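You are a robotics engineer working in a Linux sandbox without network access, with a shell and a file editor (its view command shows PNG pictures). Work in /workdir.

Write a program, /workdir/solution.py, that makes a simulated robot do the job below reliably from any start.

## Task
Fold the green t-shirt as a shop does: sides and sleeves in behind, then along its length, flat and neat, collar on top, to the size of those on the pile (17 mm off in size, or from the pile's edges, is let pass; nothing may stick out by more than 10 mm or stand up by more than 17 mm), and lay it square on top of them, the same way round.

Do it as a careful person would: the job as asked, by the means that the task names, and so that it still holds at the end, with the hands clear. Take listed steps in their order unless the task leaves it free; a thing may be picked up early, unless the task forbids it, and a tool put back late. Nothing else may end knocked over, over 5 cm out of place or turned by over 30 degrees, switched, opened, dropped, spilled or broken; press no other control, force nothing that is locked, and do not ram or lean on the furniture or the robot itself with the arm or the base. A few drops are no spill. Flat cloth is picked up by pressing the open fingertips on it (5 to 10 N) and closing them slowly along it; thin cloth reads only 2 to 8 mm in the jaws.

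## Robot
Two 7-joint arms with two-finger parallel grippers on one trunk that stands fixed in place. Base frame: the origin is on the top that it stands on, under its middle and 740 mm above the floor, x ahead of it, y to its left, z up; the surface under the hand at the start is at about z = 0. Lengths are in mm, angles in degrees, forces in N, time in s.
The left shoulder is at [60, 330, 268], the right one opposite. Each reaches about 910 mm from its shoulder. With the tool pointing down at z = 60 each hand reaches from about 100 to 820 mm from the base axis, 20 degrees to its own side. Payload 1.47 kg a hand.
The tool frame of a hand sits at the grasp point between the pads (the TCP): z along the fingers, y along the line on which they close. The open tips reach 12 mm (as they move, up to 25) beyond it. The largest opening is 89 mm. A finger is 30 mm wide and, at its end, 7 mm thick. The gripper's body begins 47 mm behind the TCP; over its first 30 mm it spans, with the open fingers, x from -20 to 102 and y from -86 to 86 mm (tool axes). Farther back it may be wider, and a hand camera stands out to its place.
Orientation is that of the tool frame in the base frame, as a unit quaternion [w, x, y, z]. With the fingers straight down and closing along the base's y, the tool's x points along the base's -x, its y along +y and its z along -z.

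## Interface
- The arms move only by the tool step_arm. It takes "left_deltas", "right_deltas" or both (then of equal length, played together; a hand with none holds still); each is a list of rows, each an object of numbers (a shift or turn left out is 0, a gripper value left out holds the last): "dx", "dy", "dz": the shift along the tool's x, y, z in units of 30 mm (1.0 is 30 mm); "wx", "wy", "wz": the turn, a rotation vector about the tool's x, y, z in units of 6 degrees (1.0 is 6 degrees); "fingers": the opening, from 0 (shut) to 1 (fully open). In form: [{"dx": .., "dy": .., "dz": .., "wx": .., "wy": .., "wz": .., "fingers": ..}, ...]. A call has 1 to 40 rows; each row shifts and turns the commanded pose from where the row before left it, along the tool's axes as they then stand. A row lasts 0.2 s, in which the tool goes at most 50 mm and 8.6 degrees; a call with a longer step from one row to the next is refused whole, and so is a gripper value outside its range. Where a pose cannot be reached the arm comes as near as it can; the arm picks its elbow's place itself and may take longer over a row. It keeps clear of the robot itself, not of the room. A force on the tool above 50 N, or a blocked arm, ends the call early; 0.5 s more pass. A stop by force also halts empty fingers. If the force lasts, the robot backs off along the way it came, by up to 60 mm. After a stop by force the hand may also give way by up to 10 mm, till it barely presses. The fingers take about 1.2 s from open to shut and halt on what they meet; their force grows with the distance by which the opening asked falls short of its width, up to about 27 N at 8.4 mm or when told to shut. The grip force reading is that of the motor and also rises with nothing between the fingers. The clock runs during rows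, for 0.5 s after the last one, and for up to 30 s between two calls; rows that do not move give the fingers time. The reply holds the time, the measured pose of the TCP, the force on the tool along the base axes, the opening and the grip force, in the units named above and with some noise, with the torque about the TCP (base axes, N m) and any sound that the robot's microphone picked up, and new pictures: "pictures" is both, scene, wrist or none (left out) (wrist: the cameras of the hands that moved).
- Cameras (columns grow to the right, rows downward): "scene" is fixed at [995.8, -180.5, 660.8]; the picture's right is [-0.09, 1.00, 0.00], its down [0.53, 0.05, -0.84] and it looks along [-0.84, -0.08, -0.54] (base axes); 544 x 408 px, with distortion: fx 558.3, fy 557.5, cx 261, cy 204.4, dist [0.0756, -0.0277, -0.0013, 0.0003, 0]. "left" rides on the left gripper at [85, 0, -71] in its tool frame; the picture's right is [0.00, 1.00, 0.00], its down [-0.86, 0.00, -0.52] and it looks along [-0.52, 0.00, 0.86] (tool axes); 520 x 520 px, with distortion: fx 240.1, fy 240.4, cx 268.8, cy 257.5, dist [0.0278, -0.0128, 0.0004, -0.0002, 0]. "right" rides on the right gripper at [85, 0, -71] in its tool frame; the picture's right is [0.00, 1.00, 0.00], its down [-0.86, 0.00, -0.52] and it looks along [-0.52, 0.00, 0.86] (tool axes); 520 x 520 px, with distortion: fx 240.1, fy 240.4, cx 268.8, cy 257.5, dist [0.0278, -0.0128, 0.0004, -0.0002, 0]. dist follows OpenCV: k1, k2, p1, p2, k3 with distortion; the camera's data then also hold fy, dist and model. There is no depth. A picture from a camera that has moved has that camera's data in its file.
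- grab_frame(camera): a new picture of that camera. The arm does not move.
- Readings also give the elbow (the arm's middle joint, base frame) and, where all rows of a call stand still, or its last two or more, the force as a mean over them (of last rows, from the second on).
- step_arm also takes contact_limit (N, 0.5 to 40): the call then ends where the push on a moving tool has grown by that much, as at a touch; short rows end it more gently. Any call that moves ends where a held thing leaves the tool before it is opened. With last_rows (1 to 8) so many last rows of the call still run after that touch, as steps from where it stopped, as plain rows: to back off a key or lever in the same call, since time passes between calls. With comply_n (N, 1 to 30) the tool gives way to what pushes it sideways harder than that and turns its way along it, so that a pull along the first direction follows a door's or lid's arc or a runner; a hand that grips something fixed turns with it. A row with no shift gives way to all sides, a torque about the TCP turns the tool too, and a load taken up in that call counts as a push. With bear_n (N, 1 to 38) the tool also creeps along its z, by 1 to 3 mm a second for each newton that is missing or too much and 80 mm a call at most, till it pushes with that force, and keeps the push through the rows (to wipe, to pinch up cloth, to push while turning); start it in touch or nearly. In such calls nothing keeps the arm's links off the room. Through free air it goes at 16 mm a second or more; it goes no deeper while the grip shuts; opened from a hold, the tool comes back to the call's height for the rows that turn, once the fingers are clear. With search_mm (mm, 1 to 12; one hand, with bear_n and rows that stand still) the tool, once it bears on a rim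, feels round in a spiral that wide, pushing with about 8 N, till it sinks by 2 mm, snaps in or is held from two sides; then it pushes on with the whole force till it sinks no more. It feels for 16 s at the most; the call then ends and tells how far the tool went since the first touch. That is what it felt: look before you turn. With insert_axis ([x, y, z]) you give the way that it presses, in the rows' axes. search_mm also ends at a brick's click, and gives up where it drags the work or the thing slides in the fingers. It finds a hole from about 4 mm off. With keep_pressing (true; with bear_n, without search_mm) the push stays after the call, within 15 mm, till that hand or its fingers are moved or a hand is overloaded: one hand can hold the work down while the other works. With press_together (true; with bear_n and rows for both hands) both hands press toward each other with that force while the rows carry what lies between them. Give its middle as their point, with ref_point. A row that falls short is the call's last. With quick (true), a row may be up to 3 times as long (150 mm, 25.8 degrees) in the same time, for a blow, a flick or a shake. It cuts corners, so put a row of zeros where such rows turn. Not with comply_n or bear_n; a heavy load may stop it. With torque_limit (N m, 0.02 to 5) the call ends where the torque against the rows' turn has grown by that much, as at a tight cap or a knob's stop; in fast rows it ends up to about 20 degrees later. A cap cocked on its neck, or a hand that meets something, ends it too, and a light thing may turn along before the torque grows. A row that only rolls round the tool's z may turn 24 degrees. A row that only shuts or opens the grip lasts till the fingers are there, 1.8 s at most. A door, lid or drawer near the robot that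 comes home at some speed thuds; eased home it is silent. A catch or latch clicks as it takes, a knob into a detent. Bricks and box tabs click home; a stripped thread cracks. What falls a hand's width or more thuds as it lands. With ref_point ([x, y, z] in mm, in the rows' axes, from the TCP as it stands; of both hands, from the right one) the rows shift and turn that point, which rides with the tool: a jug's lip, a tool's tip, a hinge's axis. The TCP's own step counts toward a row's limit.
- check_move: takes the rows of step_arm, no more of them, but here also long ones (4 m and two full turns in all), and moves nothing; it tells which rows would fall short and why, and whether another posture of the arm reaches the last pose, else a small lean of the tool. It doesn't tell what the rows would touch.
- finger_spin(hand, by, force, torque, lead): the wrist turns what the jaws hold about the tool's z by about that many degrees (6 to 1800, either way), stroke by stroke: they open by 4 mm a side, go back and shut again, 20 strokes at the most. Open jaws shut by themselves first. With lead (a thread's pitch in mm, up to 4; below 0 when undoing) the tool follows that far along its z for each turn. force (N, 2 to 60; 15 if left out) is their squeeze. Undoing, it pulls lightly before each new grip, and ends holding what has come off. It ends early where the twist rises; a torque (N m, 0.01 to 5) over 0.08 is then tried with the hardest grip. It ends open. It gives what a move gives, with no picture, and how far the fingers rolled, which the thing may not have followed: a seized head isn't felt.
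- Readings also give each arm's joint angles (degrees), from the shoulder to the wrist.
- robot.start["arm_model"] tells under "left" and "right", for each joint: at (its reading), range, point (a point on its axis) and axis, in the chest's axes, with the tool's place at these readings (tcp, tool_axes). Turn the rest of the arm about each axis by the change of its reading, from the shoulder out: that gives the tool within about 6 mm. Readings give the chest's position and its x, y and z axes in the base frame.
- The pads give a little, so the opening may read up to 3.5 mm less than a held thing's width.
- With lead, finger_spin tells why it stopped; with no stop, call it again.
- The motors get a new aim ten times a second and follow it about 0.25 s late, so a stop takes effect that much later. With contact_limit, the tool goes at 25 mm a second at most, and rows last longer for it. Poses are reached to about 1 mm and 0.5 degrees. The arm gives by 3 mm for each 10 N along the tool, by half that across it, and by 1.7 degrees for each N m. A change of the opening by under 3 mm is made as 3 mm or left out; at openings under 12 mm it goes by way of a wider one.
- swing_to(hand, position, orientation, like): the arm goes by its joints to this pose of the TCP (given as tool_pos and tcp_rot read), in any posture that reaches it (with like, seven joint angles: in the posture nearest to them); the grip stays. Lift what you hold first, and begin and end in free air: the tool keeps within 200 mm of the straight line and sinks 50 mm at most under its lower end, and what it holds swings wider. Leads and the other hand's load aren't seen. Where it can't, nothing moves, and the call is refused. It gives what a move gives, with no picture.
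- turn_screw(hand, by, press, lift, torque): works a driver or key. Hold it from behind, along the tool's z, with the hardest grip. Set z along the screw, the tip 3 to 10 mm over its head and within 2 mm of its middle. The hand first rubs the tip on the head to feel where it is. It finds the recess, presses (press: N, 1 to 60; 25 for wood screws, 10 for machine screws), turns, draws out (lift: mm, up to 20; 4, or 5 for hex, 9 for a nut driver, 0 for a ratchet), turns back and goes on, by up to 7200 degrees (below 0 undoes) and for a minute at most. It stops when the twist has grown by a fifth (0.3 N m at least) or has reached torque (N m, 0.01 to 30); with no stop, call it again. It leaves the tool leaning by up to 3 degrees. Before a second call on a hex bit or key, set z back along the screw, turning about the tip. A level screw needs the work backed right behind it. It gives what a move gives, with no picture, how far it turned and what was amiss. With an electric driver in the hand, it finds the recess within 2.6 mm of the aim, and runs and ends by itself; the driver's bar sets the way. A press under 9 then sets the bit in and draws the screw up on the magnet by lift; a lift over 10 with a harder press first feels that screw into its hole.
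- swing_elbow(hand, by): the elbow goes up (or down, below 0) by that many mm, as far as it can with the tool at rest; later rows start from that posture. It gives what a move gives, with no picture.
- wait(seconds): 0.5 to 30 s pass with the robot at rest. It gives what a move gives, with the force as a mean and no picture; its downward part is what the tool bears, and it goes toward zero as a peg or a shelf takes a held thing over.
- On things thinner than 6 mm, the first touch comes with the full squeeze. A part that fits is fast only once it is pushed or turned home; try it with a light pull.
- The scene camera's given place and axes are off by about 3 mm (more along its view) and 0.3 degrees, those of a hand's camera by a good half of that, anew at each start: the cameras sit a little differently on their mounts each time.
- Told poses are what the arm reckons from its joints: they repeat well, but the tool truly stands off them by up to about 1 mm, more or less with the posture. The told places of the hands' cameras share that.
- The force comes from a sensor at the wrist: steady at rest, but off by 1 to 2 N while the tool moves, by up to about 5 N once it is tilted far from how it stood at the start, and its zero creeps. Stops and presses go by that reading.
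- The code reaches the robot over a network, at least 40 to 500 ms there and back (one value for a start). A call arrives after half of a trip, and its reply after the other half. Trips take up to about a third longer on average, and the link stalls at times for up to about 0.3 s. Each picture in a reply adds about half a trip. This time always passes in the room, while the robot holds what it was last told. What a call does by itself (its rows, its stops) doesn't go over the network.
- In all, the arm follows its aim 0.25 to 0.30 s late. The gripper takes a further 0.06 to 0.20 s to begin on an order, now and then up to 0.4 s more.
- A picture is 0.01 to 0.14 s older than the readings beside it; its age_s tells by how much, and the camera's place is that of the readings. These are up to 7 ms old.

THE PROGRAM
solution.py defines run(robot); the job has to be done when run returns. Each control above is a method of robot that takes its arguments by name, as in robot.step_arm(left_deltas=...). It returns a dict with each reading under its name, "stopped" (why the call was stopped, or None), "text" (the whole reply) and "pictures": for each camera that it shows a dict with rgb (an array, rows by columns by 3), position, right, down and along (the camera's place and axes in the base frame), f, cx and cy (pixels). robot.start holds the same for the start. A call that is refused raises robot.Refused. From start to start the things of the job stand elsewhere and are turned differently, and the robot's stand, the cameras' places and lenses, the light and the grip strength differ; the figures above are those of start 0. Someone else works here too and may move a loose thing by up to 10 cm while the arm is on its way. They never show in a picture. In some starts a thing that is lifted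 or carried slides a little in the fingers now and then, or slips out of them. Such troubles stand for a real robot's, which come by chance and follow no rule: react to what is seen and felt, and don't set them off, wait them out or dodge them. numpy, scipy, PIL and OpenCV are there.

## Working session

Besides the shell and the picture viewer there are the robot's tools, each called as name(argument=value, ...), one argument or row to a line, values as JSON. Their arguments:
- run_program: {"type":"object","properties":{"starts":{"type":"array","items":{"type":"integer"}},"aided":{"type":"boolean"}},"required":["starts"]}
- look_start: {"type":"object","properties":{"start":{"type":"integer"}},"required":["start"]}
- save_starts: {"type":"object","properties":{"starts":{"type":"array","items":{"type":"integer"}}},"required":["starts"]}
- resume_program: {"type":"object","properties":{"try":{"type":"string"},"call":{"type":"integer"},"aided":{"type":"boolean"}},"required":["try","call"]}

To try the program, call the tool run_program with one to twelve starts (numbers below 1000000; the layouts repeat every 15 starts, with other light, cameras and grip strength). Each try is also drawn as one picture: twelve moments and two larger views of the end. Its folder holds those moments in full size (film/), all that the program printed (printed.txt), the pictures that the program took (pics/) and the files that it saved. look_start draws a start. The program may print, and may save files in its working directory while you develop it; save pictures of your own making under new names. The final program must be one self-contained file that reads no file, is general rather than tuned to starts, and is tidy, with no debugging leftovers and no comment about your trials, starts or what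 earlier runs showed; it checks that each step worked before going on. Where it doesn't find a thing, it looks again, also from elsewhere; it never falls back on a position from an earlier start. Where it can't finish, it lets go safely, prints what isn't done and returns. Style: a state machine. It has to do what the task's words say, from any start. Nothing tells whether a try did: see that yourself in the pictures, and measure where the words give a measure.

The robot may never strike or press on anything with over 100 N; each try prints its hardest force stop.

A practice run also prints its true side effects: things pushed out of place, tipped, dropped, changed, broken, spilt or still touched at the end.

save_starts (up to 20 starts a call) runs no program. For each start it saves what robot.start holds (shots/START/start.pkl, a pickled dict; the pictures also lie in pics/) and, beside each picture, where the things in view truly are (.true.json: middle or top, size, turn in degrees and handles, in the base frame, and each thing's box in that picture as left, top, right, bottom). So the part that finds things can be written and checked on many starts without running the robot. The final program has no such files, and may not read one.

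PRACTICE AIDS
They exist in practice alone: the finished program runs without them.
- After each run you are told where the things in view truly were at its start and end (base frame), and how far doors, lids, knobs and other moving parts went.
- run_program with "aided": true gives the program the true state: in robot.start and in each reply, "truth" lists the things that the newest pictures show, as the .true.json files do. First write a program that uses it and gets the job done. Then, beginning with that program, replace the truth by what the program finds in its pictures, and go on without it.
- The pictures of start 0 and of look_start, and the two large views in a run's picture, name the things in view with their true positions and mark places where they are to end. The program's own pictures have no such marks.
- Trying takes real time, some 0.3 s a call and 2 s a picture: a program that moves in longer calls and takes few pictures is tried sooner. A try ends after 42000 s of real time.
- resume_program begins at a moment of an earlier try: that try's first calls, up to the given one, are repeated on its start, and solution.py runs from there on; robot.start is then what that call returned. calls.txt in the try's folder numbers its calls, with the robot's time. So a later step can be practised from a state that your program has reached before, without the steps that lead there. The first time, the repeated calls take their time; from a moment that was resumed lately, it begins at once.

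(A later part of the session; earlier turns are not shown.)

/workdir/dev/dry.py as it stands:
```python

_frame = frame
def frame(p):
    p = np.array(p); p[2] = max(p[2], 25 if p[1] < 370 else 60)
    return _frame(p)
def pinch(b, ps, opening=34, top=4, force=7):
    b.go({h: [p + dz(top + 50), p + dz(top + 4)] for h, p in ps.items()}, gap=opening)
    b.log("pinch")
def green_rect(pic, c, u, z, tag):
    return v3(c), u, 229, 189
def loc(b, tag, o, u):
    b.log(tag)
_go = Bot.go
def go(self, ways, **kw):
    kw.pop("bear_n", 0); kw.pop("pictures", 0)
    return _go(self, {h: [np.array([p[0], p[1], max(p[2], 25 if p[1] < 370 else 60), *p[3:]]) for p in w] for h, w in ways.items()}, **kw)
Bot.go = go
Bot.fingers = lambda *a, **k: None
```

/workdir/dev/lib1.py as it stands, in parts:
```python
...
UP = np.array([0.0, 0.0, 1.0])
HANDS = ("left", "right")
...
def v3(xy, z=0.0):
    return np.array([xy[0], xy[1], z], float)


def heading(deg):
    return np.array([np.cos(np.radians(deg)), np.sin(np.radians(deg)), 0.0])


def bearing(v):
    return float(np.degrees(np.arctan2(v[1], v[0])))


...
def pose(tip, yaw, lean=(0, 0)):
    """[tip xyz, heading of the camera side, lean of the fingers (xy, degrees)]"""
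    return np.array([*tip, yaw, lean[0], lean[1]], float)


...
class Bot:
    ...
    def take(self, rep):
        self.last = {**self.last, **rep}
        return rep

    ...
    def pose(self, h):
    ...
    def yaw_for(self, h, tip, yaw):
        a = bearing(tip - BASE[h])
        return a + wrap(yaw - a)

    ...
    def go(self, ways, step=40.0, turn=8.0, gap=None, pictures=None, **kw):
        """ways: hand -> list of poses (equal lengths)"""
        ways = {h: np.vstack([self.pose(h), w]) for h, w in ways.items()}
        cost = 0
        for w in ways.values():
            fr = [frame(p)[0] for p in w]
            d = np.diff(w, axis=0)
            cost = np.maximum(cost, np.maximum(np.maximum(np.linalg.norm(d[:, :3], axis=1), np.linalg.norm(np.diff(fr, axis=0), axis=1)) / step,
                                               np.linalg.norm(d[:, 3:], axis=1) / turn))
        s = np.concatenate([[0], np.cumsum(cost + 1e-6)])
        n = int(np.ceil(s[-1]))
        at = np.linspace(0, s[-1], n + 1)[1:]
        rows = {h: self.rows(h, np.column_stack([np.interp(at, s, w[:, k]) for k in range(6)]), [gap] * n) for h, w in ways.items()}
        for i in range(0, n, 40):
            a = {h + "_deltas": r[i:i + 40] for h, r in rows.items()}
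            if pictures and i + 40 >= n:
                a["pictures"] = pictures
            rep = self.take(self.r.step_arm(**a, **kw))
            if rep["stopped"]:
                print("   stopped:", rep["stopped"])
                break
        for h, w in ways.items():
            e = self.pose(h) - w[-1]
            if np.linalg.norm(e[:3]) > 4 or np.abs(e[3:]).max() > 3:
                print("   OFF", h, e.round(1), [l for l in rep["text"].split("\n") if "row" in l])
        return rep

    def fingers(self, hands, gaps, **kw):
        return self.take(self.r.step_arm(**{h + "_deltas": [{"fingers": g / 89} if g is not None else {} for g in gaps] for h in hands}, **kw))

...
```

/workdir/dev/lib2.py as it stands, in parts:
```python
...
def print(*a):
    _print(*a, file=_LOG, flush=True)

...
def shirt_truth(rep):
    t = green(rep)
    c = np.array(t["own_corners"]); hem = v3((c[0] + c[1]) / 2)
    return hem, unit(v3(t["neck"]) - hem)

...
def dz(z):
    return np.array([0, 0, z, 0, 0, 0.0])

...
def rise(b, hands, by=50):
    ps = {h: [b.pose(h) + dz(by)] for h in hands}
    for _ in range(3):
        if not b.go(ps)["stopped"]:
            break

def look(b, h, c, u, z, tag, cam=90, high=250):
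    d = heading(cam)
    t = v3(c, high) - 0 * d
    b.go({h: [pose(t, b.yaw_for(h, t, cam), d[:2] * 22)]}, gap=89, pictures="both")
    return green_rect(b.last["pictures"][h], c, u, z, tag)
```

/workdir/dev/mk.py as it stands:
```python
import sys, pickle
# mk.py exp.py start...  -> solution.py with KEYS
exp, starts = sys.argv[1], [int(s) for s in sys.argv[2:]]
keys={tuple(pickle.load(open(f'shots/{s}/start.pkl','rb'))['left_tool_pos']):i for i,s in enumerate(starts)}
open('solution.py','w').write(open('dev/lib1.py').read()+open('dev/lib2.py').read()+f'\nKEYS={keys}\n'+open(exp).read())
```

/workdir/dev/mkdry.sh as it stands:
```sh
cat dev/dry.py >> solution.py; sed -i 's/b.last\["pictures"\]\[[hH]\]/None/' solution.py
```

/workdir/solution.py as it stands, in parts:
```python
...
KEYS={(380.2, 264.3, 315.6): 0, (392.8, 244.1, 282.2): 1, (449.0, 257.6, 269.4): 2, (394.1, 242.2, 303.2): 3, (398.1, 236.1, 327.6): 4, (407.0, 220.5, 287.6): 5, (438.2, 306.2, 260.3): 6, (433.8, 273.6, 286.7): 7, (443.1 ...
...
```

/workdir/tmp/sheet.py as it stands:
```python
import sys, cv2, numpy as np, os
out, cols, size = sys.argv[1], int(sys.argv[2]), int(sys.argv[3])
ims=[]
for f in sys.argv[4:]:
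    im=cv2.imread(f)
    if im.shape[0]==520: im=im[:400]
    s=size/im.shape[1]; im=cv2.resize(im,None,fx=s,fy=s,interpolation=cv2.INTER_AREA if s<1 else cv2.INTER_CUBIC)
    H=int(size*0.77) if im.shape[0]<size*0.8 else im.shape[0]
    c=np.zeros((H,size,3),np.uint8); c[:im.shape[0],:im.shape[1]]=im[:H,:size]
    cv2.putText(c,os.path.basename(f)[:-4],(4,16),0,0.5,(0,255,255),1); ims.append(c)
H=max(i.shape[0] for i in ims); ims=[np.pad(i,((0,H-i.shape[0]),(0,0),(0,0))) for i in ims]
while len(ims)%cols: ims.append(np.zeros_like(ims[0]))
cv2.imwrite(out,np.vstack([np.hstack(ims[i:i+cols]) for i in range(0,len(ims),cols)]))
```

run_program(
  starts=[13,28,43,58,73,88,103,118,133,148],
  aided=true,
)

```text
start 13: the program ran to its end; ended at 120 s after 42 calls; force stops 0; side effects: none; picture: runs/013_start13/film.png
truly, at the start (base frame, mm): green t-shirt middle [233.0, 21.0, 2.0], its own corners (two of the hem, then the upper outer ends) [[34.0, -184.0, 2.0], [364.0, -232.0, 2.0], [499.0, 98.0, 3.0], [0.0, 171.0, 3.0]], the middle of its top edge [263.0, 222.0, 2.0], 100% lying open; folded blue t-shirt middle [246.0, 481.0, 31.0], turned -92.0 degrees; folded yellow t-shirt middle [256.0, 470.0, 10.0], turned -95.0 degrees
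truly, at the end (base frame, mm): green t-shirt middle [223.0, 480.0, 50.0], its own corners (two of the hem, then the upper outer ends) [[321.0, 554.0, 50.0], [305.0, 410.0, 49.0], [274.0, 471.0, 49.0], [261.0, 481.0, 47.0]], the middle of its top edge [341.0, 485.0, 43.0], 33% lying open; folded yellow t-shirt middle [252.0, 474.0, 10.0], turned -96.0 degrees

start 28: the program ran to its end; ended at 116 s after 42 calls; force stops 0; side effects: wt tee is still touched; picture: runs/013_start28/film.png
truly, at the start (base frame, mm): green t-shirt middle [233.0, 21.0, 2.0], its own corners (two of the hem, then the upper outer ends) [[34.0, -184.0, 2.0], [364.0, -232.0, 2.0], [499.0, 98.0, 3.0], [0.0, 171.0, 3.0]], the middle of its top edge [263.0, 222.0, 2.0], 100% lying open; folded blue t-shirt middle [246.0, 481.0, 31.0], turned -92.0 degrees; folded yellow t-shirt middle [256.0, 470.0, 10.0], turned -95.0 degrees
truly, at the end (base frame, mm): green t-shirt middle [223.0, 454.0, 49.0], its own corners (two of the hem, then the upper outer ends) [[329.0, 491.0, 51.0], [294.0, 371.0, 34.0], [276.0, 424.0, 47.0], [258.0, 449.0, 52.0]], the middle of its top edge [339.0, 444.0, 43.0], 32% lying open; folded blue t-shirt middle [246.0, 481.0, 31.0], turned -92.0 degrees; folded yellow t-shirt middle [256.0, 470.0, 10.0], turned -95.0 degrees

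start 43: the program ran to its end; ended at 123 s after 42 calls; force stops 0; side effects: none; picture: runs/013_start43/film.png
truly, at the start (base frame, mm): green t-shirt middle [233.0, 21.0, 2.0], its own corners (two of the hem, then the upper outer ends) [[34.0, -184.0, 2.0], [364.0, -232.0, 2.0], [499.0, 98.0, 3.0], [0.0, 171.0, 3.0]], the middle of its top edge [263.0, 222.0, 2.0], 100% lying open; folded blue t-shirt middle [246.0, 481.0, 31.0], turned -92.0 degrees; folded yellow t-shirt middle [256.0, 470.0, 10.0], turned -95.0 degrees
truly, at the end (base frame, mm): green t-shirt middle [222.0, 459.0, 51.0], its own corners (two of the hem, then the upper outer ends) [[321.0, 524.0, 46.0], [280.0, 369.0, 19.0], [276.0, 435.0, 47.0], [276.0, 453.0, 46.0]], the middle of its top edge [343.0, 433.0, 43.0], 32% lying open; folded blue t-shirt middle [246.0, 481.0, 31.0], turned -92.0 degrees; folded yellow t-shirt middle [256.0, 470.0, 10.0], turned -95.0 degrees

start 58: the program ran to its end; ended at 126 s after 42 calls; force stops 0; side effects: none; picture: runs/013_start58/film.png
truly, at the start (base frame, mm): green t-shirt middle [233.0, 21.0, 2.0], its own corners (two of the hem, then the upper outer ends) [[34.0, -184.0, 2.0], [364.0, -232.0, 2.0], [499.0, 98.0, 3.0], [0.0, 171.0, 3.0]], the middle of its top edge [263.0, 222.0, 2.0], 100% lying open; folded blue t-shirt middle [246.0, 481.0, 31.0], turned -92.0 degrees; folded yellow t-shirt middle [256.0, 470.0, 10.0], turned -95.0 degrees
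truly, at the end (base frame, mm): green t-shirt middle [225.0, 478.0, 52.0], its own corners (two of the hem, then the upper outer ends) [[327.0, 535.0, 47.0], [308.0, 399.0, 48.0], [282.0, 462.0, 46.0], [274.0, 460.0, 51.0]], the middle of its top edge [336.0, 466.0, 43.0], 32% lying open; folded blue t-shirt middle [246.0, 481.0, 31.0], turned -92.0 degrees; folded yellow t-shirt middle [256.0, 470.0, 10.0], turned -95.0 degrees

start 73: the program ran to its end; ended at 129 s after 42 calls; force stops 1, the hardest at 79 N; side effects: none; picture: runs/013_start73/film.png
truly, at the start (base frame, mm): green t-shirt middle [233.0, 21.0, 2.0], its own corners (two of the hem, then the upper outer ends) [[34.0, -184.0, 2.0], [364.0, -232.0, 2.0], [499.0, 98.0, 3.0], [0.0, 171.0, 3.0]], the middle of its top edge [263.0, 222.0, 2.0], 100% lying open; folded blue t-shirt middle [246.0, 481.0, 31.0], turned -92.0 degrees; folded yellow t-shirt middle [256.0, 470.0, 10.0], turned -95.0 degrees
truly, at the end (base frame, mm): green t-shirt middle [483.0, 467.0, 14.0], its own corners (two of the hem, then the upper outer ends) [[558.0, 543.0, 2.0], [573.0, 383.0, 5.0], [524.0, 452.0, 5.0], [542.0, 470.0, 8.0]], the middle of its top edge [599.0, 472.0, 2.0], 31% lying open; folded blue t-shirt middle [246.0, 481.0, 31.0], turned -92.0 degrees; folded yellow t-shirt middle [256.0, 470.0, 10.0], turned -95.0 degrees

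start 88: the program ran to its end; ended at 123 s after 42 calls; force stops 0; side effects: none; picture: runs/013_start88/film.png
truly, at the start (base frame, mm): green t-shirt middle [233.0, 21.0, 2.0], its own corners (two of the hem, then the upper outer ends) [[34.0, -184.0, 2.0], [364.0, -232.0, 2.0], [499.0, 98.0, 3.0], [0.0, 171.0, 3.0]], the middle of its top edge [263.0, 222.0, 2.0], 100% lying open; folded blue t-shirt middle [246.0, 481.0, 31.0], turned -92.0 degrees; folded yellow t-shirt middle [256.0, 470.0, 10.0], turned -95.0 degrees
truly, at the end (base frame, mm): green t-shirt middle [243.0, 482.0, 52.0], its own corners (two of the hem, then the upper outer ends) [[317.0, 558.0, 44.0], [324.0, 411.0, 43.0], [301.0, 464.0, 48.0], [284.0, 505.0, 51.0]], the middle of its top edge [342.0, 485.0, 17.0], 31% lying open; folded blue t-shirt middle [211.0, 479.0, 31.0], turned -90.0 degrees

start 103: the program ran to its end; ended at 131 s after 42 calls; force stops 0; side effects: none; picture: runs/013_start103/film.png
truly, at the start (base frame, mm): green t-shirt middle [233.0, 21.0, 2.0], its own corners (two of the hem, then the upper outer ends) [[34.0, -184.0, 2.0], [364.0, -232.0, 2.0], [499.0, 98.0, 3.0], [0.0, 171.0, 3.0]], the middle of its top edge [263.0, 222.0, 2.0], 100% lying open; folded blue t-shirt middle [246.0, 481.0, 31.0], turned -92.0 degrees; folded yellow t-shirt middle [256.0, 470.0, 10.0], turned -95.0 degrees
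truly, at the end (base frame, mm): green t-shirt middle [250.0, 256.0, 12.0], its own corners (two of the hem, then the upper outer ends) [[318.0, 313.0, 2.0], [333.0, 186.0, 6.0], [311.0, 254.0, 10.0], [308.0, 253.0, 15.0]], the middle of its top edge [362.0, 269.0, 2.0], 32% lying open; folded blue t-shirt middle [247.0, 459.0, 31.0], turned -91.0 degrees; folded yellow t-shirt middle [258.0, 467.0, 10.0], turned -95.0 degrees

start 118: the program ran to its end; ended at 123 s after 42 calls; force stops 0; side effects: none; picture: runs/013_start118/film.png
truly, at the start (base frame, mm): green t-shirt middle [233.0, 21.0, 2.0], its own corners (two of the hem, then the upper outer ends) [[34.0, -184.0, 2.0], [364.0, -232.0, 2.0], [499.0, 98.0, 3.0], [0.0, 171.0, 3.0]], the middle of its top edge [263.0, 222.0, 2.0], 100% lying open; folded blue t-shirt middle [246.0, 481.0, 31.0], turned -92.0 degrees; folded yellow t-shirt middle [256.0, 470.0, 10.0], turned -95.0 degrees
truly, at the end (base frame, mm): green t-shirt middle [456.0, 265.0, 12.0], its own corners (two of the hem, then the upper outer ends) [[501.0, 373.0, 6.0], [540.0, 232.0, 5.0], [510.0, 275.0, 6.0], [493.0, 283.0, 5.0]], the middle of its top edge [577.0, 293.0, 2.0], 34% lying open; folded blue t-shirt middle [246.0, 481.0, 31.0], turned -92.0 degrees; folded yellow t-shirt middle [256.0, 470.0, 10.0], turned -95.0 degrees

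start 133: the program ran to its end; ended at 118 s after 37 calls; force stops 0; side effects: wt tee is still touched; picture: runs/013_start133/film.png
truly, at the start (base frame, mm): green t-shirt middle [233.0, 21.0, 2.0], its own corners (two of the hem, then the upper outer ends) [[34.0, -184.0, 2.0], [364.0, -232.0, 2.0], [499.0, 98.0, 3.0], [0.0, 171.0, 3.0]], the middle of its top edge [263.0, 222.0, 2.0], 100% lying open; folded blue t-shirt middle [246.0, 481.0, 31.0], turned -92.0 degrees; folded yellow t-shirt middle [256.0, 470.0, 10.0], turned -95.0 degrees
truly, at the end (base frame, mm): green t-shirt middle [225.0, 464.0, 49.0], its own corners (two of the hem, then the upper outer ends) [[332.0, 527.0, 52.0], [289.0, 365.0, 28.0], [289.0, 434.0, 47.0], [272.0, 445.0, 51.0]], the middle of its top edge [343.0, 466.0, 43.0], 33% lying open; folded blue t-shirt middle [246.0, 481.0, 31.0], turned -93.0 degrees; folded yellow t-shirt middle [256.0, 470.0, 10.0], turned -95.0 degrees

start 148: the program ran to its end; ended at 125 s after 43 calls; force stops 0; side effects: none; picture: runs/013_start148/film.png
truly, at the start (base frame, mm): green t-shirt middle [233.0, 21.0, 2.0], its own corners (two of the hem, then the upper outer ends) [[34.0, -184.0, 2.0], [364.0, -232.0, 2.0], [499.0, 98.0, 3.0], [0.0, 171.0, 3.0]], the middle of its top edge [263.0, 222.0, 2.0], 100% lying open; folded blue t-shirt middle [246.0, 481.0, 31.0], turned -92.0 degrees; folded yellow t-shirt middle [256.0, 470.0, 10.0], turned -95.0 degrees
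truly, at the end (base frame, mm): green t-shirt middle [461.0, 277.0, 12.0], its own corners (two of the hem, then the upper outer ends) [[543.0, 344.0, 3.0], [533.0, 220.0, 5.0], [505.0, 271.0, 5.0], [510.0, 262.0, 11.0]], the middle of its top edge [584.0, 276.0, 2.0], 33% lying open; folded blue t-shirt middle [246.0, 481.0, 31.0], turned -92.0 degrees; folded yellow t-shirt middle [256.0, 470.0, 10.0], turned -95.0 degrees
```

```bash
cd /workdir; S="13 28 43 58 73 88 103 118 133 148"; for s in $S; do echo == $s; grep -E "mode|PINCH|RECT|stopped|OFF|press z" runs/013_start$s/log.txt | sed 's/np.float64//g' | cut -c1-170 | tr '\n' ';' | sed 's/  */ /g'; echo; done; python3 - <<'EOF'
import cv2, numpy as np, os
rows=[]
for tag in ['folded','staged','end']:
    r=[]
    for s in "13 28 43 58 73 88 103 118 133 148".split():
        f=f'runs/013_start{s}/top_{tag}.png'
        im=cv2.imread(f) if os.path.exists(f) else np.zeros((320,300,3),np.uint8)
        r.append(cv2.resize(im,(300,320)))
    rows.append(r)
cv2.imwrite('tmp/a.png',np.vstack([np.hstack(r[:5]) for r in rows]))
cv2.imwrite('tmp/b.png',np.vstack([np.hstack(r[5:]) for r in rows]))
EOF
```

```text
== 13
{'mode': 'diag', 'h': 62}; PINCH [(2.3), (2.6)] [((2.7), 4.8, 3.9), ((3.1), 4.8, 6.4)]; OFF right [-1.3 -1.6 -4.5 -0.2 -0.7 -0.1] []; PINCH [(2.3), (2.8)] [((2.9), 4.3, 7.9), ((3.3), 5.5, 6.2)]; PINCH [(6.8), (7.3)] [((7.8), 6.8, 20.4), ((8.2), 7.2, 17.3)]; OFF right [-1.2 -1.7 -4. -0. -0.2 0.2] []; RECT folded 226 226 at -7 -1 -1.4 fill 0.895;press z 3.1000980198000043; OFF left [ 0.5 -0.5 -4.3 -0.1 0.3 -0.3] []; RECT staged 230 223 at -3 -2 3.7 fill 0.884; PINCH [(8.6)] [((8.6), 6.8, 15.0)]; RECT end 231 226 at -48 -2 -0.5 fill 0.872; RECT end 231 226 at -8 -1 -0.5 fill 0.871;
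== 28
{'mode': 'diag', 'h': 85}; PINCH [(2.3), (2.3)] [((2.5), 3.3, 19.9), ((2.6), 4.3, 19.7)]; PINCH [(2.2), (2.3)] [((2.7), 3.6, 20.2), ((2.7), 4.0, 19.5)]; OFF right [-1.5 -0.6 -3.8 0. -0.1 -0.1] []; PINCH [(6.5), (5.8)] [((7.7), 7.9, 13.8), ((6.8), 5.9, 8.1)]; OFF right [-1.4 -0.7 -5.4 -0.1 -0.2 0. ] []; OFF left [-0.7 2.6 -3. 0.2 -0.3 -0.1] []; RECT folded 235 232 at -11 1 -2.8 fill 0.867;press z 4.2003924564268225; OFF left [ 0.8 -0.9 -4.4 -0.1 0.2 -0.5] []; RECT staged 241 222 at -9 -4 6.8 fill 0.858; PINCH [(9.3)] [((7.8), 1.3, 19.9)]; RECT end 228 220 at -49 -21 -7.9 fill 0.858; RECT end 228 220 at -9 -20 -7.8 fill 0.859;
== 43
{'mode': 'diag', 'h': 120}; PINCH [(2.4), (2.6)] [((2.9), 3.6, 10.8), ((3.0), 3.9, 27.5)]; PINCH [(2.2), (2.5)] [((2.7), 4.5, 9.1), ((2.8), 3.9, 27.7)]; PINCH [(6.2), (5.8)] [((7.1), 7.2, 18.8), ((6.6), 5.1, 27.8)]; OFF right [ 0.3 -1.7 -5.1 0. -0.6 -0.3] []; RECT folded 238 224 at -16 9 0.0 fill 0.87;press z 4.800980274476853; OFF left [ 1.7 -0.7 -5.3 -0.3 0.2 -0. ] []; RECT staged 238 227 at -1 -2 5.6 fill 0.848; PINCH [(9.2)] [((7.0), 2.1, 6.8)]; RECT end 239 209 at -48 -23 -7.3 fill 0.885; RECT end 239 209 at -8 -21 -7.5 fill 0.884;
== 58
{'mode': 'diag', 'h': 170}; PINCH [(1.9), (2.5)] [((2.3), 4.9, 4.5), ((3.0), 4.6, 19.6)]; PINCH [(1.8), (2.6)] [((2.3), 5.7, 4.1), ((3.2), 6.1, 6.0)]; OFF right [-1.9 -1.4 -4.3 0.4 -0.3 -0.3] []; PINCH [(6.1), (6.4)] [((7.0), 7.2, 11.1), ((7.4), 7.6, 14.6)]; OFF right [-0.7 -1.4 -4.5 -0.1 -0.6 -0.1] []; RECT folded 228 229 at -6 3 -1.6 fill 0.876;press z 1.9000980098009812; RECT staged 227 227 at -4 -4 4.4 fill 0.87; PINCH [(8.4)] [((8.6), 4.6, 19.3)]; RECT end 230 241 at -54 -11 -5.7 fill 0.834; RECT end 230 240 at -14 -10 -5.6 fill 0.835;
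== 73
{'mode': 'line', 'h': 75}; PINCH [(2.7), (2.4)] [((2.9), 3.2, 27.7), ((2.8), 4.1, 28.0)]; PINCH [(1.3), (2.6)] [((3.2), 3.6, 28.1), ((2.8), 4.1, 27.9)]; PINCH [(7.0), (6.0)] [((8.0), 7.1, 19.0), ((6.6), 5.6, 18.4)]; OFF right [-2. -1.5 -5. 0. -0.1 -0.2] []; RECT folded 228 225 at -10 13 0.6 fill 0.898;press z 4.200098026271039; OFF left [ 0.3 -1.1 -5. -0.2 0.1 -0.5] []; RECT staged 233 223 at -5 -7 3.8 fill 0.876; stopped: stopped in row 3 (left hand): the force on the tool passed its limit at 79 N (the readings are from after the stop); the commanded pose is now the measured on; OFF left [ 1.7 0.5 14.3 0.1 -0.7 0.1] ['stopped in row 3 (left hand): the force on the tool passed its limit at 79 N (the readings are from after the stop); the com; PINCH [(28.6)] [((15.2), 0.0, 21.5)]; RECT end 205 199 at 186 -2 3.1 fill 0.848; RECT end 176 201 at 212 0 0.0 fill 0.879;
== 88
{'mode': 'line', 'h': 140}; PINCH [(2.0), (2.5)] [((2.7), 3.2, 22.1), ((3.0), 6.0, 6.1)]; OFF left [-1.3 1.2 -3.7 -0. -0.6 0.2] []; PINCH [(1.9), (2.6)] [((2.4), 5.2, 5.4), ((2.9), 4.4, 21.8)]; PINCH [(6.0), (6.0)] [((7.0), 7.2, 14.8), ((6.7), 7.2, 17.3)]; OFF right [-1.2 -1.1 -4.7 -0.1 -0.2 -0.3] []; RECT folded 232 234 at -10 0 0.0 fill 0.882;press z 3.8001960580331797; OFF left [ 0.5 -0.7 -5.9 -0.2 0.3 -0.1] []; RECT staged 239 227 at -5 -3 2.8 fill 0.861; OFF left [ 4.3 1.1 6.1 0.1 0.1 -0.2] []; PINCH [(12.5)] [((4.2), 4.4, 22.3)]; RECT end 222 235 at -47 -2 4.0 fill 0.86; RECT end 222 235 at -7 -1 4.0 fill 0.859;
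== 103
{'mode': 'side', 'h': 90}; PINCH [(2.1), (2.4)] [((3.3), 4.0, 6.1), ((2.8), 4.3, 22.7)]; PINCH [(2.1), (2.6)] [((2.7), 4.3, 7.8), ((3.0), 5.2, 4.0)]; PINCH [(6.0), (5.9)] [((6.9), 7.6, 15.5), ((6.9), 7.2, 14.1)]; OFF right [-1.2 -1.1 -5.2 0.1 -0.6 0.1] []; RECT folded 232 245 at -11 2 -1.0 fill 0.855;press z 2.7000980223490956; OFF left [ 1.2 -1.6 -5.4 0.1 0.1 -0.3] []; RECT staged 231 247 at 4 -5 5.1 fill 0.849; PINCH [(18.9)] [((16.8), 24.5, 16.5)]; RECT end 201 97 at -22 -150 0.0 fill 0.766; RECT end 201 98 at 18 -150 0.0 fill 0.767;
== 118
{'mode': 'diag', 'h': 85, 'f': 2.5, 'sq': 1}; PINCH [(2.3), (2.3)] [((2.7), 4.0, 5.2), ((2.6), 4.3, 23.0)]; OFF right [-0.9 -0.6 -4.4 -0.2 -0.4 0.1] []; PINCH [(2.2), (2.3)] [((2.8), 4.3, 6.5), ((2.8), 4.0, 23.2)]; OFF right [-2. -1.5 -3.7 0.3 -0.4 -0.2] []; PINCH [(6.5), (5.6)] [((7.3), 6.8, 15.0), ((6.6), 7.1, 14.7)]; OFF right [-1.8 -2.7 -5. 0. -0.4 -0. ] []; RECT folded 235 228 at -12 10 -1.7 fill 0.862;press z 7.100049000637014; OFF left [-0.9 -1. -7.1 -0.2 -0. -0.5] []; RECT staged 242 231 at -10 0 9.7 fill 0.835; PINCH [(1.4)] [((1.3), 0.0, 18.9)]; RECT end 161 76 at 110 -131 45.0 fill 0.597; RECT end 77 162 at 149 -129 -43.3 fill 0.588;
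== 133
{'mode': 'diag', 'h': 100, 'nopress': 1}; PINCH [(2.0), (2.5)] [((2.5), 4.0, 4.7), ((2.9), 3.5, 9.1)]; PINCH [(2.2), (2.4)] [((2.4), 4.5, 5.7), ((2.9), 4.0, 6.0)]; PINCH [(6.2), (6.8)] [((7.0), 6.8, 18.5), ((8.4), 6.8, 15.5)]; OFF right [-0.8 -0.7 -5.9 -0.2 -0.2 -0.2] []; RECT folded 231 236 at -6 7 0.0 fill 0.867; PINCH [(8.7)] [((8.0), 2.8, 6.3)]; RECT end 231 234 at -49 -17 -3.9 fill 0.85; RECT end 232 234 at -9 -15 -3.9 fill 0.851;
== 148
{'mode': 'diag', 'h': 85, 'f': 9, 'd': 8}; PINCH [(2.3), (2.5)] [((2.7), 4.3, 4.4), ((2.9), 4.1, 27.9)]; OFF right [-1.1 -0.7 -4.4 -0.2 -0.3 0. ] []; PINCH [(2.2), (2.4)] [((2.8), 4.8, 6.4), ((2.6), 4.1, 27.5)]; PINCH [(6.4), (5.6)] [((6.9), 7.2, 17.6), ((6.6), 6.7, 19.7)]; OFF right [-2.2 -0.5 -5.6 -0.3 -0.1 -0.2] []; RECT folded 228 221 at -11 6 0.0 fill 0.883;press z -1.2997552736041058; OFF left [ 1.6 -3.8 -1.4 -0.1 0.3 -0.8] []; stopped: stopped in row 2 (left hand): the held thing left the tool; the commanded pose is now the measured one; OFF left [-3. 2. -4.4 0.1 -0.2 0.7] ['stopped in row 2 (left hand): the held thing left the tool; the commanded pose is now the measured one']; RECT staged 227 215 at 0 -3 1.7 fill 0.887; PINCH [(9.5)] [((8.5), 0.0, 0.1)]; RECT end 82 117 at 111 -142 -2.3 fill 0.592; RECT end 82 118 at 150 -141 -2.5 fill 0.592;
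```

View /workdir/tmp/a.png

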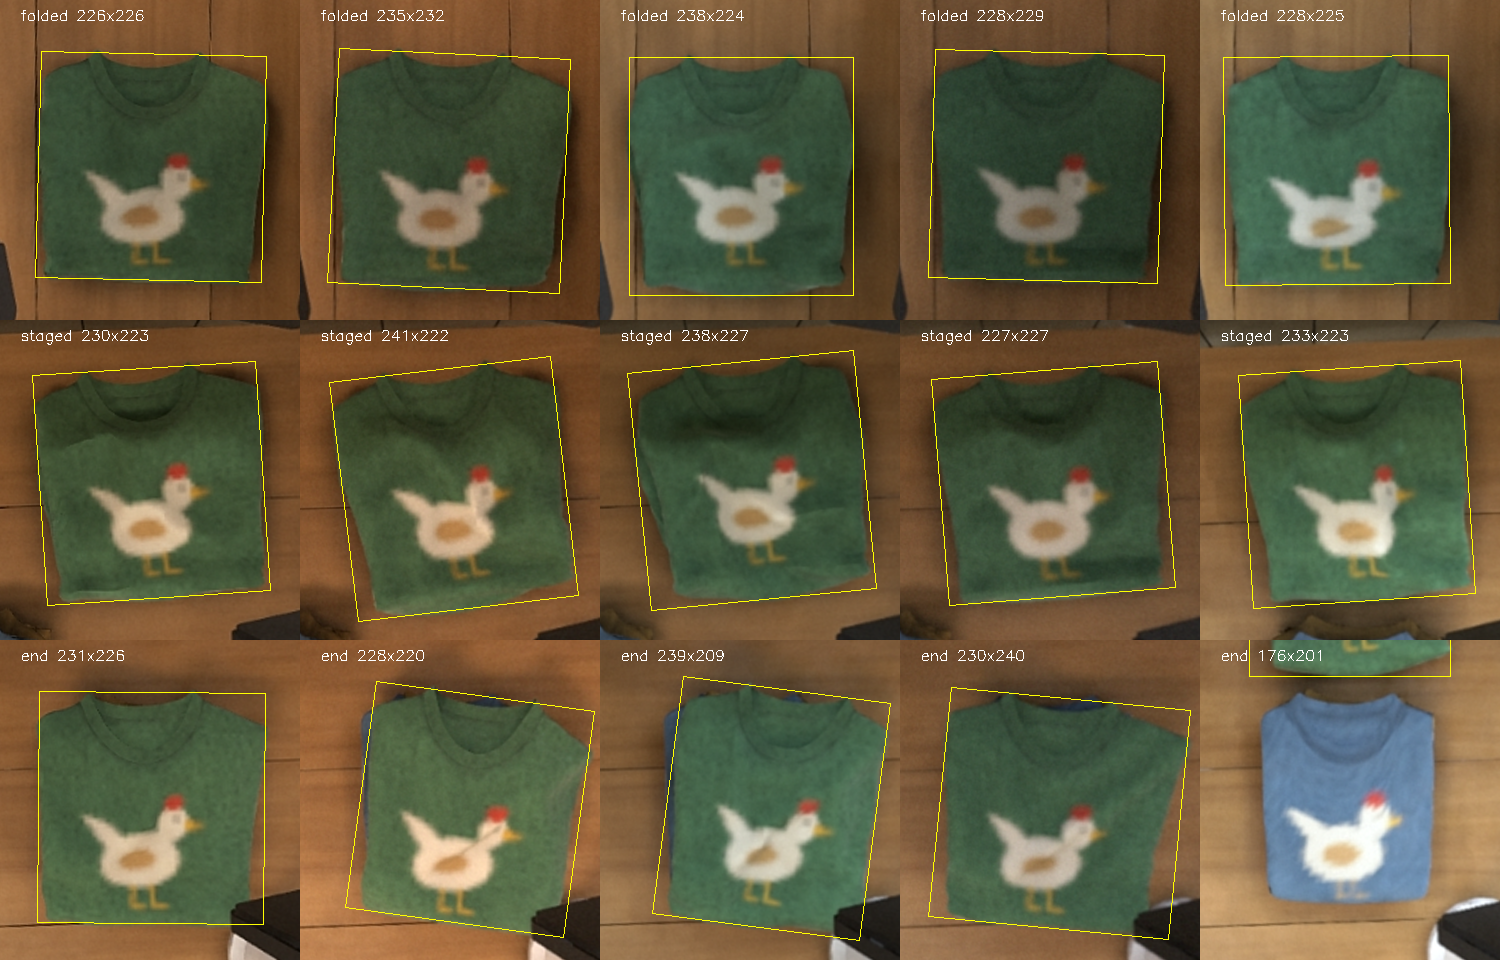

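View /workdir/tmp/b.png

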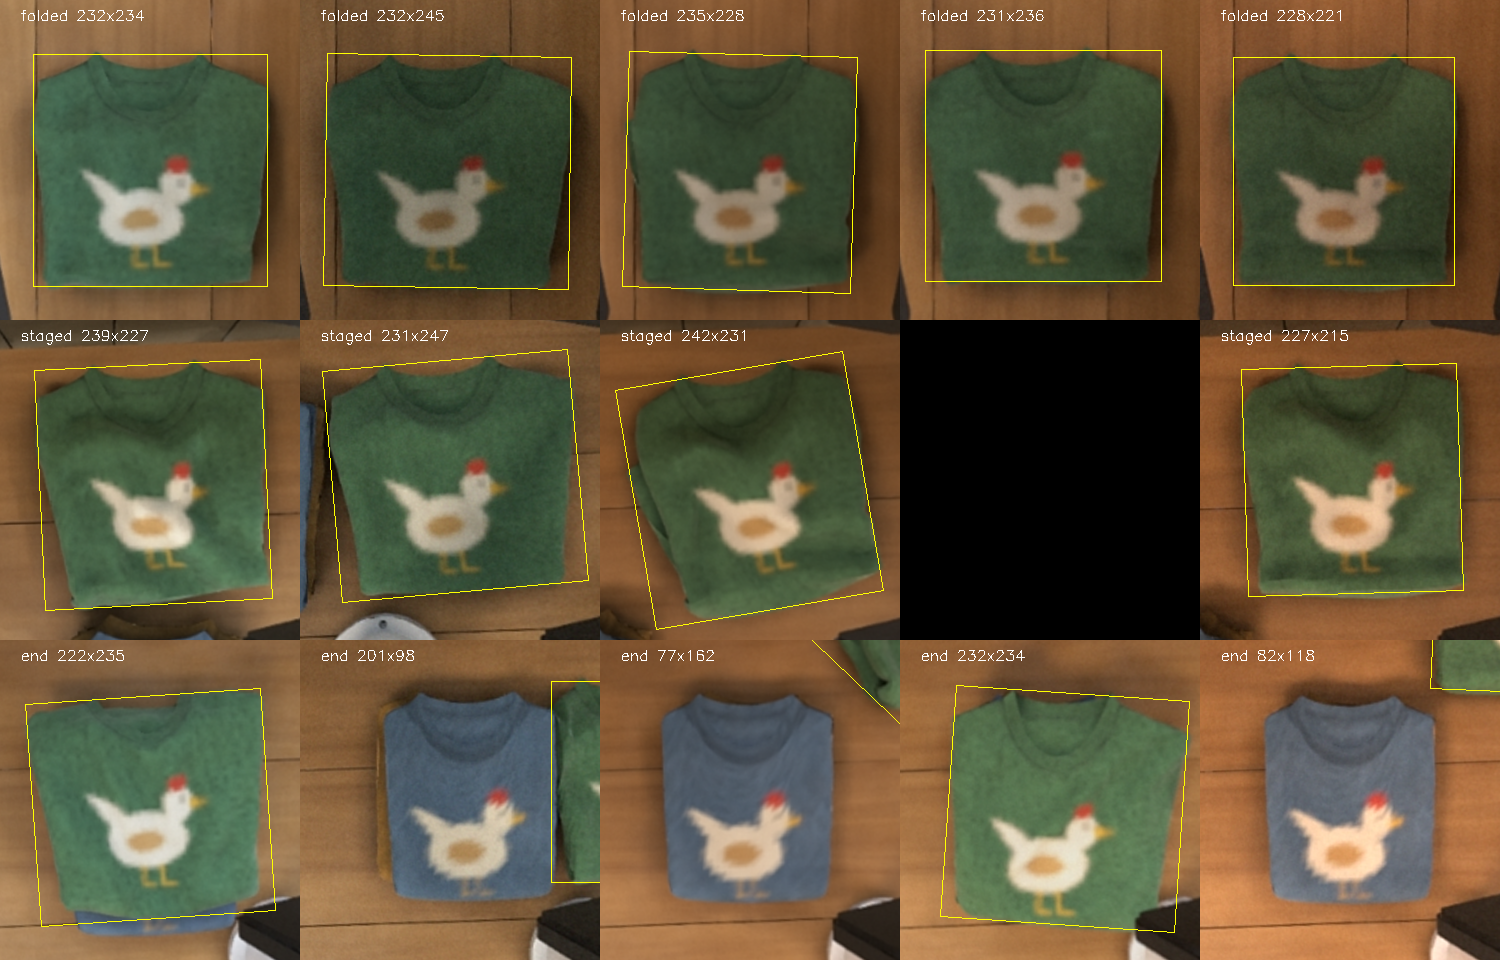

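```bash
cd /workdir; for s in 13 103 148; do grep LOC runs/013_start$s/log.txt | cut -c1-260; done; ls runs/013_start13/pics | grep png | tr '\n' ' '; python3 tmp/sheet.py tmp/a.png 4 400 runs/013_start13/pics/0{1,2,3}*.png 2>&1 | tail -1
```

```text
  LOC 46s fold2 own [[-3, 64, 2], [3, -30, 2], [342, 47, 1], [331, -27, 5]] neck [428, 10, 2] cor [[419, -88, 11], [418, 97, 16], [-1, 105, 13], [0, -88, 16]] top 26.0
  LOC 63s hang own [[91, 81, 47], [96, -45, 48], [84, 11, 95], [81, 25, 101]] neck [123, 12, 44] cor [[152, 95, 62], [59, 107, 53], [70, -86, 118], [133, -103, 64]] top 262.0
  LOC 81s folded own [[73, 90, 4], [64, -43, 10], [35, 8, 9], [29, 25, 7]] neck [101, 7, 2] cor [[85, 112, 10], [-107, 97, 17], [-102, -95, 23], [84, -110, 7]] top 36.0
  LOC 96s staged own [[73, 89, 4], [68, -45, 8], [35, 6, 9], [28, 21, 6]] neck [102, 7, 2] cor [[84, 113, 12], [-104, 97, 16], [-101, -101, 9], [88, -112, 10]] top 37.0
  LOC 111s at pile own [[194, -22, -38], [201, -156, -33], [163, -106, -29], [152, -94, -32]] neck [229, -99, -40] cor [[200, 4, -37], [38, -21, 6], [33, -215, -18], [225, -220, -34]] top 32.0
  LOC 113s half own [[145, 8, -18], [143, -118, -27], [105, -73, 2], [98, -67, 4]] neck [156, -54, -40] cor [[158, 36, -12], [-18, 32, 10], [-32, -163, -22], [160, -174, -32]] top 36.0
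  LOC 120s end own [[72, 75, 8], [61, -68, 7], [28, -9, 7], [14, 0, 5]] neck [94, 7, 1] cor [[-115, 103, 18], [-118, -97, 19], [72, -121, 2], [82, 105, 18]] top 32.0
  LOC 47s fold2 own [[4, 38, 2], [8, -35, 1], [342, 40, 1], [338, -28, 5]] neck [431, 11, 2] cor [[418, -92, 8], [424, 98, 15], [2, 100, 14], [6, -93, 2]] top 22.0
  LOC 64s hang own [[91, 62, 51], [90, -56, 50], [98, 6, 92], [109, 1, 103]] neck [129, 17, 44] cor [[141, -99, 63], [129, 114, 61], [50, 95, 60], [51, -79, 60]] top 261.0
  LOC 82s folded own [[63, 58, 3], [64, -68, 3], [53, 0, 11], [50, -2, 16]] neck [105, 10, 2] cor [[86, -118, 11], [87, 119, 10], [-103, 99, 21], [-104, -96, 19]] top 38.0
  LOC 98s staged own [[59, 58, 2], [67, -67, 6], [49, 1, 10], [46, -1, 14]] neck [102, 10, 2] cor [[87, 117, 12], [-106, 103, 21], [-110, -90, 21], [82, -116, 20]] top 36.0
  LOC 120s at pile own [[77, -165, -40], [97, -291, -36], [72, -224, -32], [69, -225, -27]] neck [123, -207, -40] cor [[98, -112, -28], [-92, -134, -22], [-78, -328, -21], [116, -337, -24]] top -7.0
  LOC 122s half own [[77, -165, -40], [97, -291, -36], [72, -224, -32], [69, -225, -27]] neck [123, -207, -40] cor [[98, -112, -28], [-92, -134, -22], [-78, -328, -21], [116, -337, -24]] top -7.0
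  LOC 131s end own [[77, -165, -40], [97, -291, -36], [72, -224, -32], [69, -225, -27]] neck [123, -207, -40] cor [[98, -112, -28], [-92, -134, -22], [-78, -328, -21], [116, -337, -24]] top -7.0
  LOC 46s fold2 own [[0, 54, 2], [4, -38, 1], [340, 50, 1], [337, -34, 6]] neck [430, 11, 2] cor [[420, -86, 11], [421, 98, 14], [0, 103, 13], [4, -94, 3]] top 22.0
  LOC 64s hang own [[88, 77, 52], [79, -35, 49], [86, 8, 90], [104, -10, 111]] neck [126, 17, 44] cor [[133, -91, 58], [127, 114, 62], [52, 106, 60], [56, -74, 53]] top 263.0
  LOC 82s folded own [[63, 67, 3], [54, -54, 4], [28, -5, 5], [33, -13, 10]] neck [106, 0, 2] cor [[94, -108, 8], [96, 100, 9], [-104, 96, 23], [-112, -94, 3]] top 38.0
  LOC 99s staged own [[64, 68, 3], [58, -51, 5], [27, -2, 5], [33, -11, 11]] neck [106, 1, 2] cor [[95, 100, 10], [-105, 95, 22], [-110, -96, 5], [96, -104, 11]] top 38.0
  LOC 115s at pile own [[301, -126, -39], [295, -250, -37], [266, -200, -37], [271, -209, -31]] neck [344, -193, -40] cor [[329, -93, -32], [122, -103, -26], [127, -295, -37], [334, -302, -32]] top -8.0
  LOC 117s half own [[301, -126, -39], [295, -250, -37], [266, -200, -37], [271, -209, -31]] neck [344, -193, -40] cor [[329, -93, -32], [122, -103, -26], [127, -295, -37], [334, -302, -32]] top -8.0
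  LOC 124s end own [[301, -126, -39], [295, -250, -37], [266, -200, -37], [271, -209, -31]] neck [344, -193, -40] cor [[329, -93, -32], [122, -103, -26], [127, -295, -37], [334, -302, -32]] top -8.0
000_left.png 000_right.png 000_scene.png 020_left.png 020_right.png 027_left.png 027_right.png 027_scene.png 034_left.png 034_scene.png 041_left.png 041_scene.png 047_left.png 047_scene.png 048_left.png 048_scene.png 052_left.png 052_scene.png AttributeError: 'NoneType' object has no attribute 'shape'
```

View /workdir/tmp/a.png

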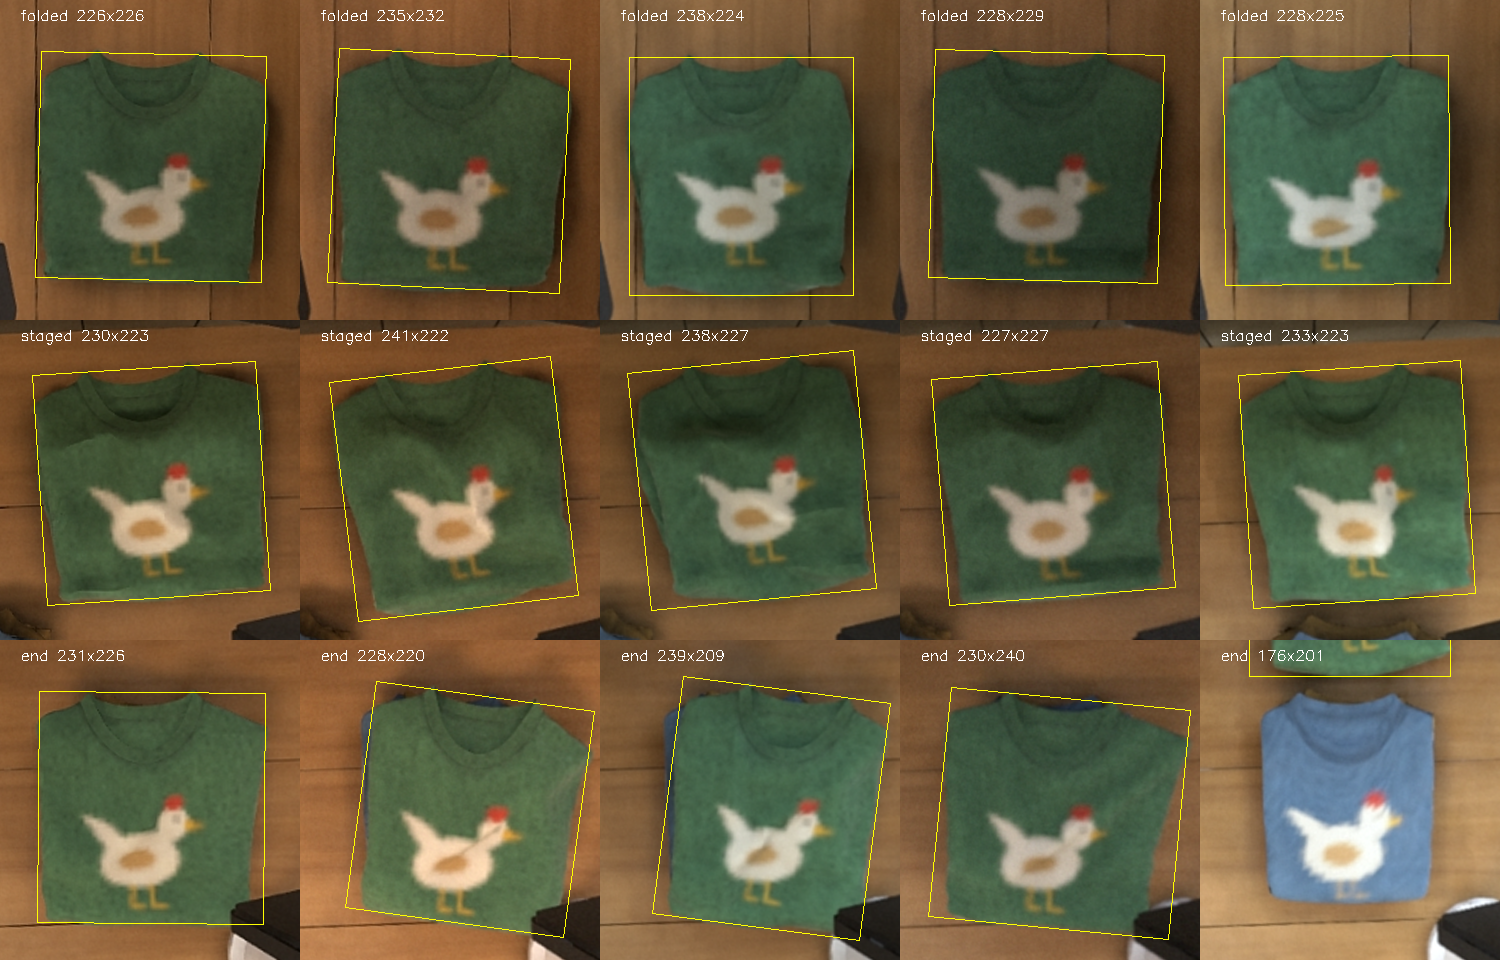

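```bash
cd /workdir; cat > dev/e7.py <<'EOF'
VAR = [dict(pr="open"), dict(fast=1, pr="shut"), dict(crease=1, pr="open"), dict(S=45, pr="shut", f=30), dict(S=68, k=1.0, pr="out"),
       dict(w=(73, 73), pr="in"), dict(apex=215, pr="pinch"), dict(fast=1, apex=220, pr="iron"), dict(op=64, pr="open", inset=30), dict(w=(70, 82), pr="mid")]

def dab(b, ps, gap, f=15, slide=None):
    b.go({h: [p + dz(45), p + dz(6)] for h, p in ps.items()}, gap=gap, step=30)
    b.go({h: [p + dz(1 - f * 0.33 - (0 if gap < 45 else 7))] for h, p in ps.items()}, step=6)
    F = [b.last[h + "_ft_force"][2] for h in ps]
    if slide is not None:
        b.go({h: [p + dz(1 - f * 0.33) + np.r_[slide, 0, 0, 0]] for h, p in ps.items()}, step=8)
    rise(b, ps, 45)
    print("  DAB", F)

def run(robot):
    b = Bot(robot)
    V = VAR[KEYS[tuple(robot.start["left_tool_pos"])]]
    print(V)
    hem, u = shirt_truth(robot.start)
    top, low = "left", "right"
    T = {top: 395, low: 25}
    st = {top: 3, low: -3}
    w = dict(zip((top, low), V.get("w", (79, 79))))
    for h in HANDS:
        b.take(robot.swing_elbow(hand=h, by=100))
    def P(fr, h, s, z, k=1):
        o, a, sg = fr
        p = o + (T[h] + k * st[h]) * a + s * sg * np.cross(UP, a) + z * UP
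        return pose(p, b.yaw_for(h, p, bearing(a)))
    F0 = (hem, u, -1)
    hem, u = np.array([400., -200, 0]), heading(90)
    n = np.cross(UP, u)
    F1, F2 = (hem, u, -1), (hem, u, 1)
    b.go({h: [P(F0, h, 95, 200)] for h in HANDS}, gap=34, step=48)
    pinch(b, {h: P(F0, h, w[h], 0, 0) for h in HANDS})
    b.go({h: [P(F0, h, w[h] - 3, 40), (P(F0, h, 50, 120) * 2 + P(F1, h, -100, 120)) / 3] + [P(F1, h, w[h] + s, z) for s, z in [(-215, 195), (-110, 110), (-40, 40), (0, 12)]] for h in HANDS}, step=25)
    b.fingers(HANDS, [22])
    b.go({h: [P(F1, h, w[h] + 5, 45), P(F1, h, 40, 70)] for h in HANDS}, step=35, pictures="wrist")
    loc(b, "fold1", hem, u)
    pinch(b, {h: P(F2, h, w[h] + 0, 0, 0) for h in HANDS})
    b.go({h: [P(F2, h, w[h] + s, z) for s, z in [(-3, 35), (-65, 110), (-130, 160), (-190, 192), (-172, 165), (-140, 128), (-85, 90), (-35, 50), (3, 12)]] for h in HANDS}, step=22)
    b.fingers(HANDS, [22])
    b.go({h: [P(F2, h, w[h] + 8, 45), P(F2, h, 40, 100)] for h in HANDS}, step=35, pictures="wrist")
    loc(b, "fold2", hem, u)
    if V.get("crease"):
        for sg, ts in ((1, (0, 45, 90)), (-1, (90, 45, 0))):
            for t in ts:
                dab(b, {h: P(F2, h, 8 + sg * 72, 0, -t / 3) for h in HANDS}, 10, 20)
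        b.go({h: [P(F2, h, 0, 100)] for h in HANDS}, step=35, pictures="wrist")
        loc(b, "creased", hem, u)
    S = {"left": V.get("S", 58), "right": -V.get("S", 58)}
    Y = {"left": -180, "right": 0}
    def Q(h, t, z, k=1.0, lean=15):
        return pose(v3(c, z) + t * u + S[h] * k * n, Y[h], -n[:2] * np.sign(S[h]) * (lean if abs(S[h]) > 50 else 20))
    c = hem + 213 * u + 8 * n
    op, k = V.get("op", 40), V.get("k", 1.04)
    b.go({"left": [pose([380, 200, 150], -60), Q("left", 40, 110, 1.4)], "right": [pose([450, -150, 150], 40), Q("right", -40, 110, 1.4)]}, gap=op, step=45)
    pinch(b, {h: Q(h, 0, 0) for h in HANDS}, op, 12)
    A = V.get("apex", 250)
    up = [(0, 40), (25, 140), (70, A - 25), (90, A)]
    down = [(t - 125, z) for t, z in [(190, min(200, A - 25)), (105, 115), (45, 50), (12, 14)]]
    b.go({h: [Q(h, t, z, k) for t, z in up + down] for h in HANDS}, step=48 if V.get("fast") else 22)
    c = c - 125 * u
    b.fingers(HANDS, [26])
    b.go({h: [Q(h, 6, 50, 1.04), Q(h, 20, 120, 1.3)] for h in HANDS}, step=35)
    b.go({"right": [pose([470, -200, 160], 0), pose([400, -330, 120], 0)], "left": [b.pose("left") + dz(20), b.pose("left") + dz(80)]}, step=45)
    b.take(robot.swing_elbow(hand="left", by=100))
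    H = "left"
    b.go({"right": [pose([400, -290, 40], -90, (0, 35))]}, gap=89, pictures="wrist")
    c, u, L, W = look(b, H, c + 115 * u, u, 12, "folded")
    loc(b, "folded", c, u)
    n = np.cross(UP, u)
    e = c - (L / 2 - V.get("inset", 16)) * u
    y, f = bearing(u), V.get("f", 18)
    pr = V["pr"]
    if pr == "open":
        for s in (-25, 25, 0):
            dab(b, {H: pose(e + s * n, y)}, 85, f)
    if pr == "shut":
        for s in (-66, 66, -33, 33, 0):
            dab(b, {H: pose(e + s * n, y - 90)}, 14, f)
    if pr in ("out", "in"):
        for s in (-60, 60, 0):
            dab(b, {H: pose(e + s * n + (8 if pr == "out" else -4) * u, y - 90)}, 4, 3, (-20 if pr == "out" else 12) * u)
    if pr == "pinch":
        for s in (-62, 62):
            pinch(b, {H: pose(e + s * n - 4 * u, y - 90)}, 40, 14)
            b.fingers([H], [40], bear_n=7)
            rise(b, [H])
    if pr == "iron":
        for s in (-1, 1):
            b.go({H: [pose(v3(e, 50), y), pose(v3(e, 13), y), pose(v3(e + s * 110 * n, 13), y), pose(v3(e + s * 110 * n, 50), y)]}, gap=0, step=12)
    if pr == "mid":
        for t in (0, 40, 80, 120, 160):
            dab(b, {H: pose(e + t * u + 0 * n, y)}, 85, f)
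    c, u, L, W = look(b, H, c, u, 12, "pressed")
    robot.grab_frame(camera="right")
    loc(b, "pressed", c, u)
EOF
sed -i 's/if np.linalg.norm(e\[:3\]) > 4 or/if np.linalg.norm(e[:3]) > 9 or/' dev/lib1.py
python3 dev/mk.py dev/e7.py 13 28 43 58 73 88 103 118 133 148; sh dev/mkdry.sh
```

```text
(no output)
```

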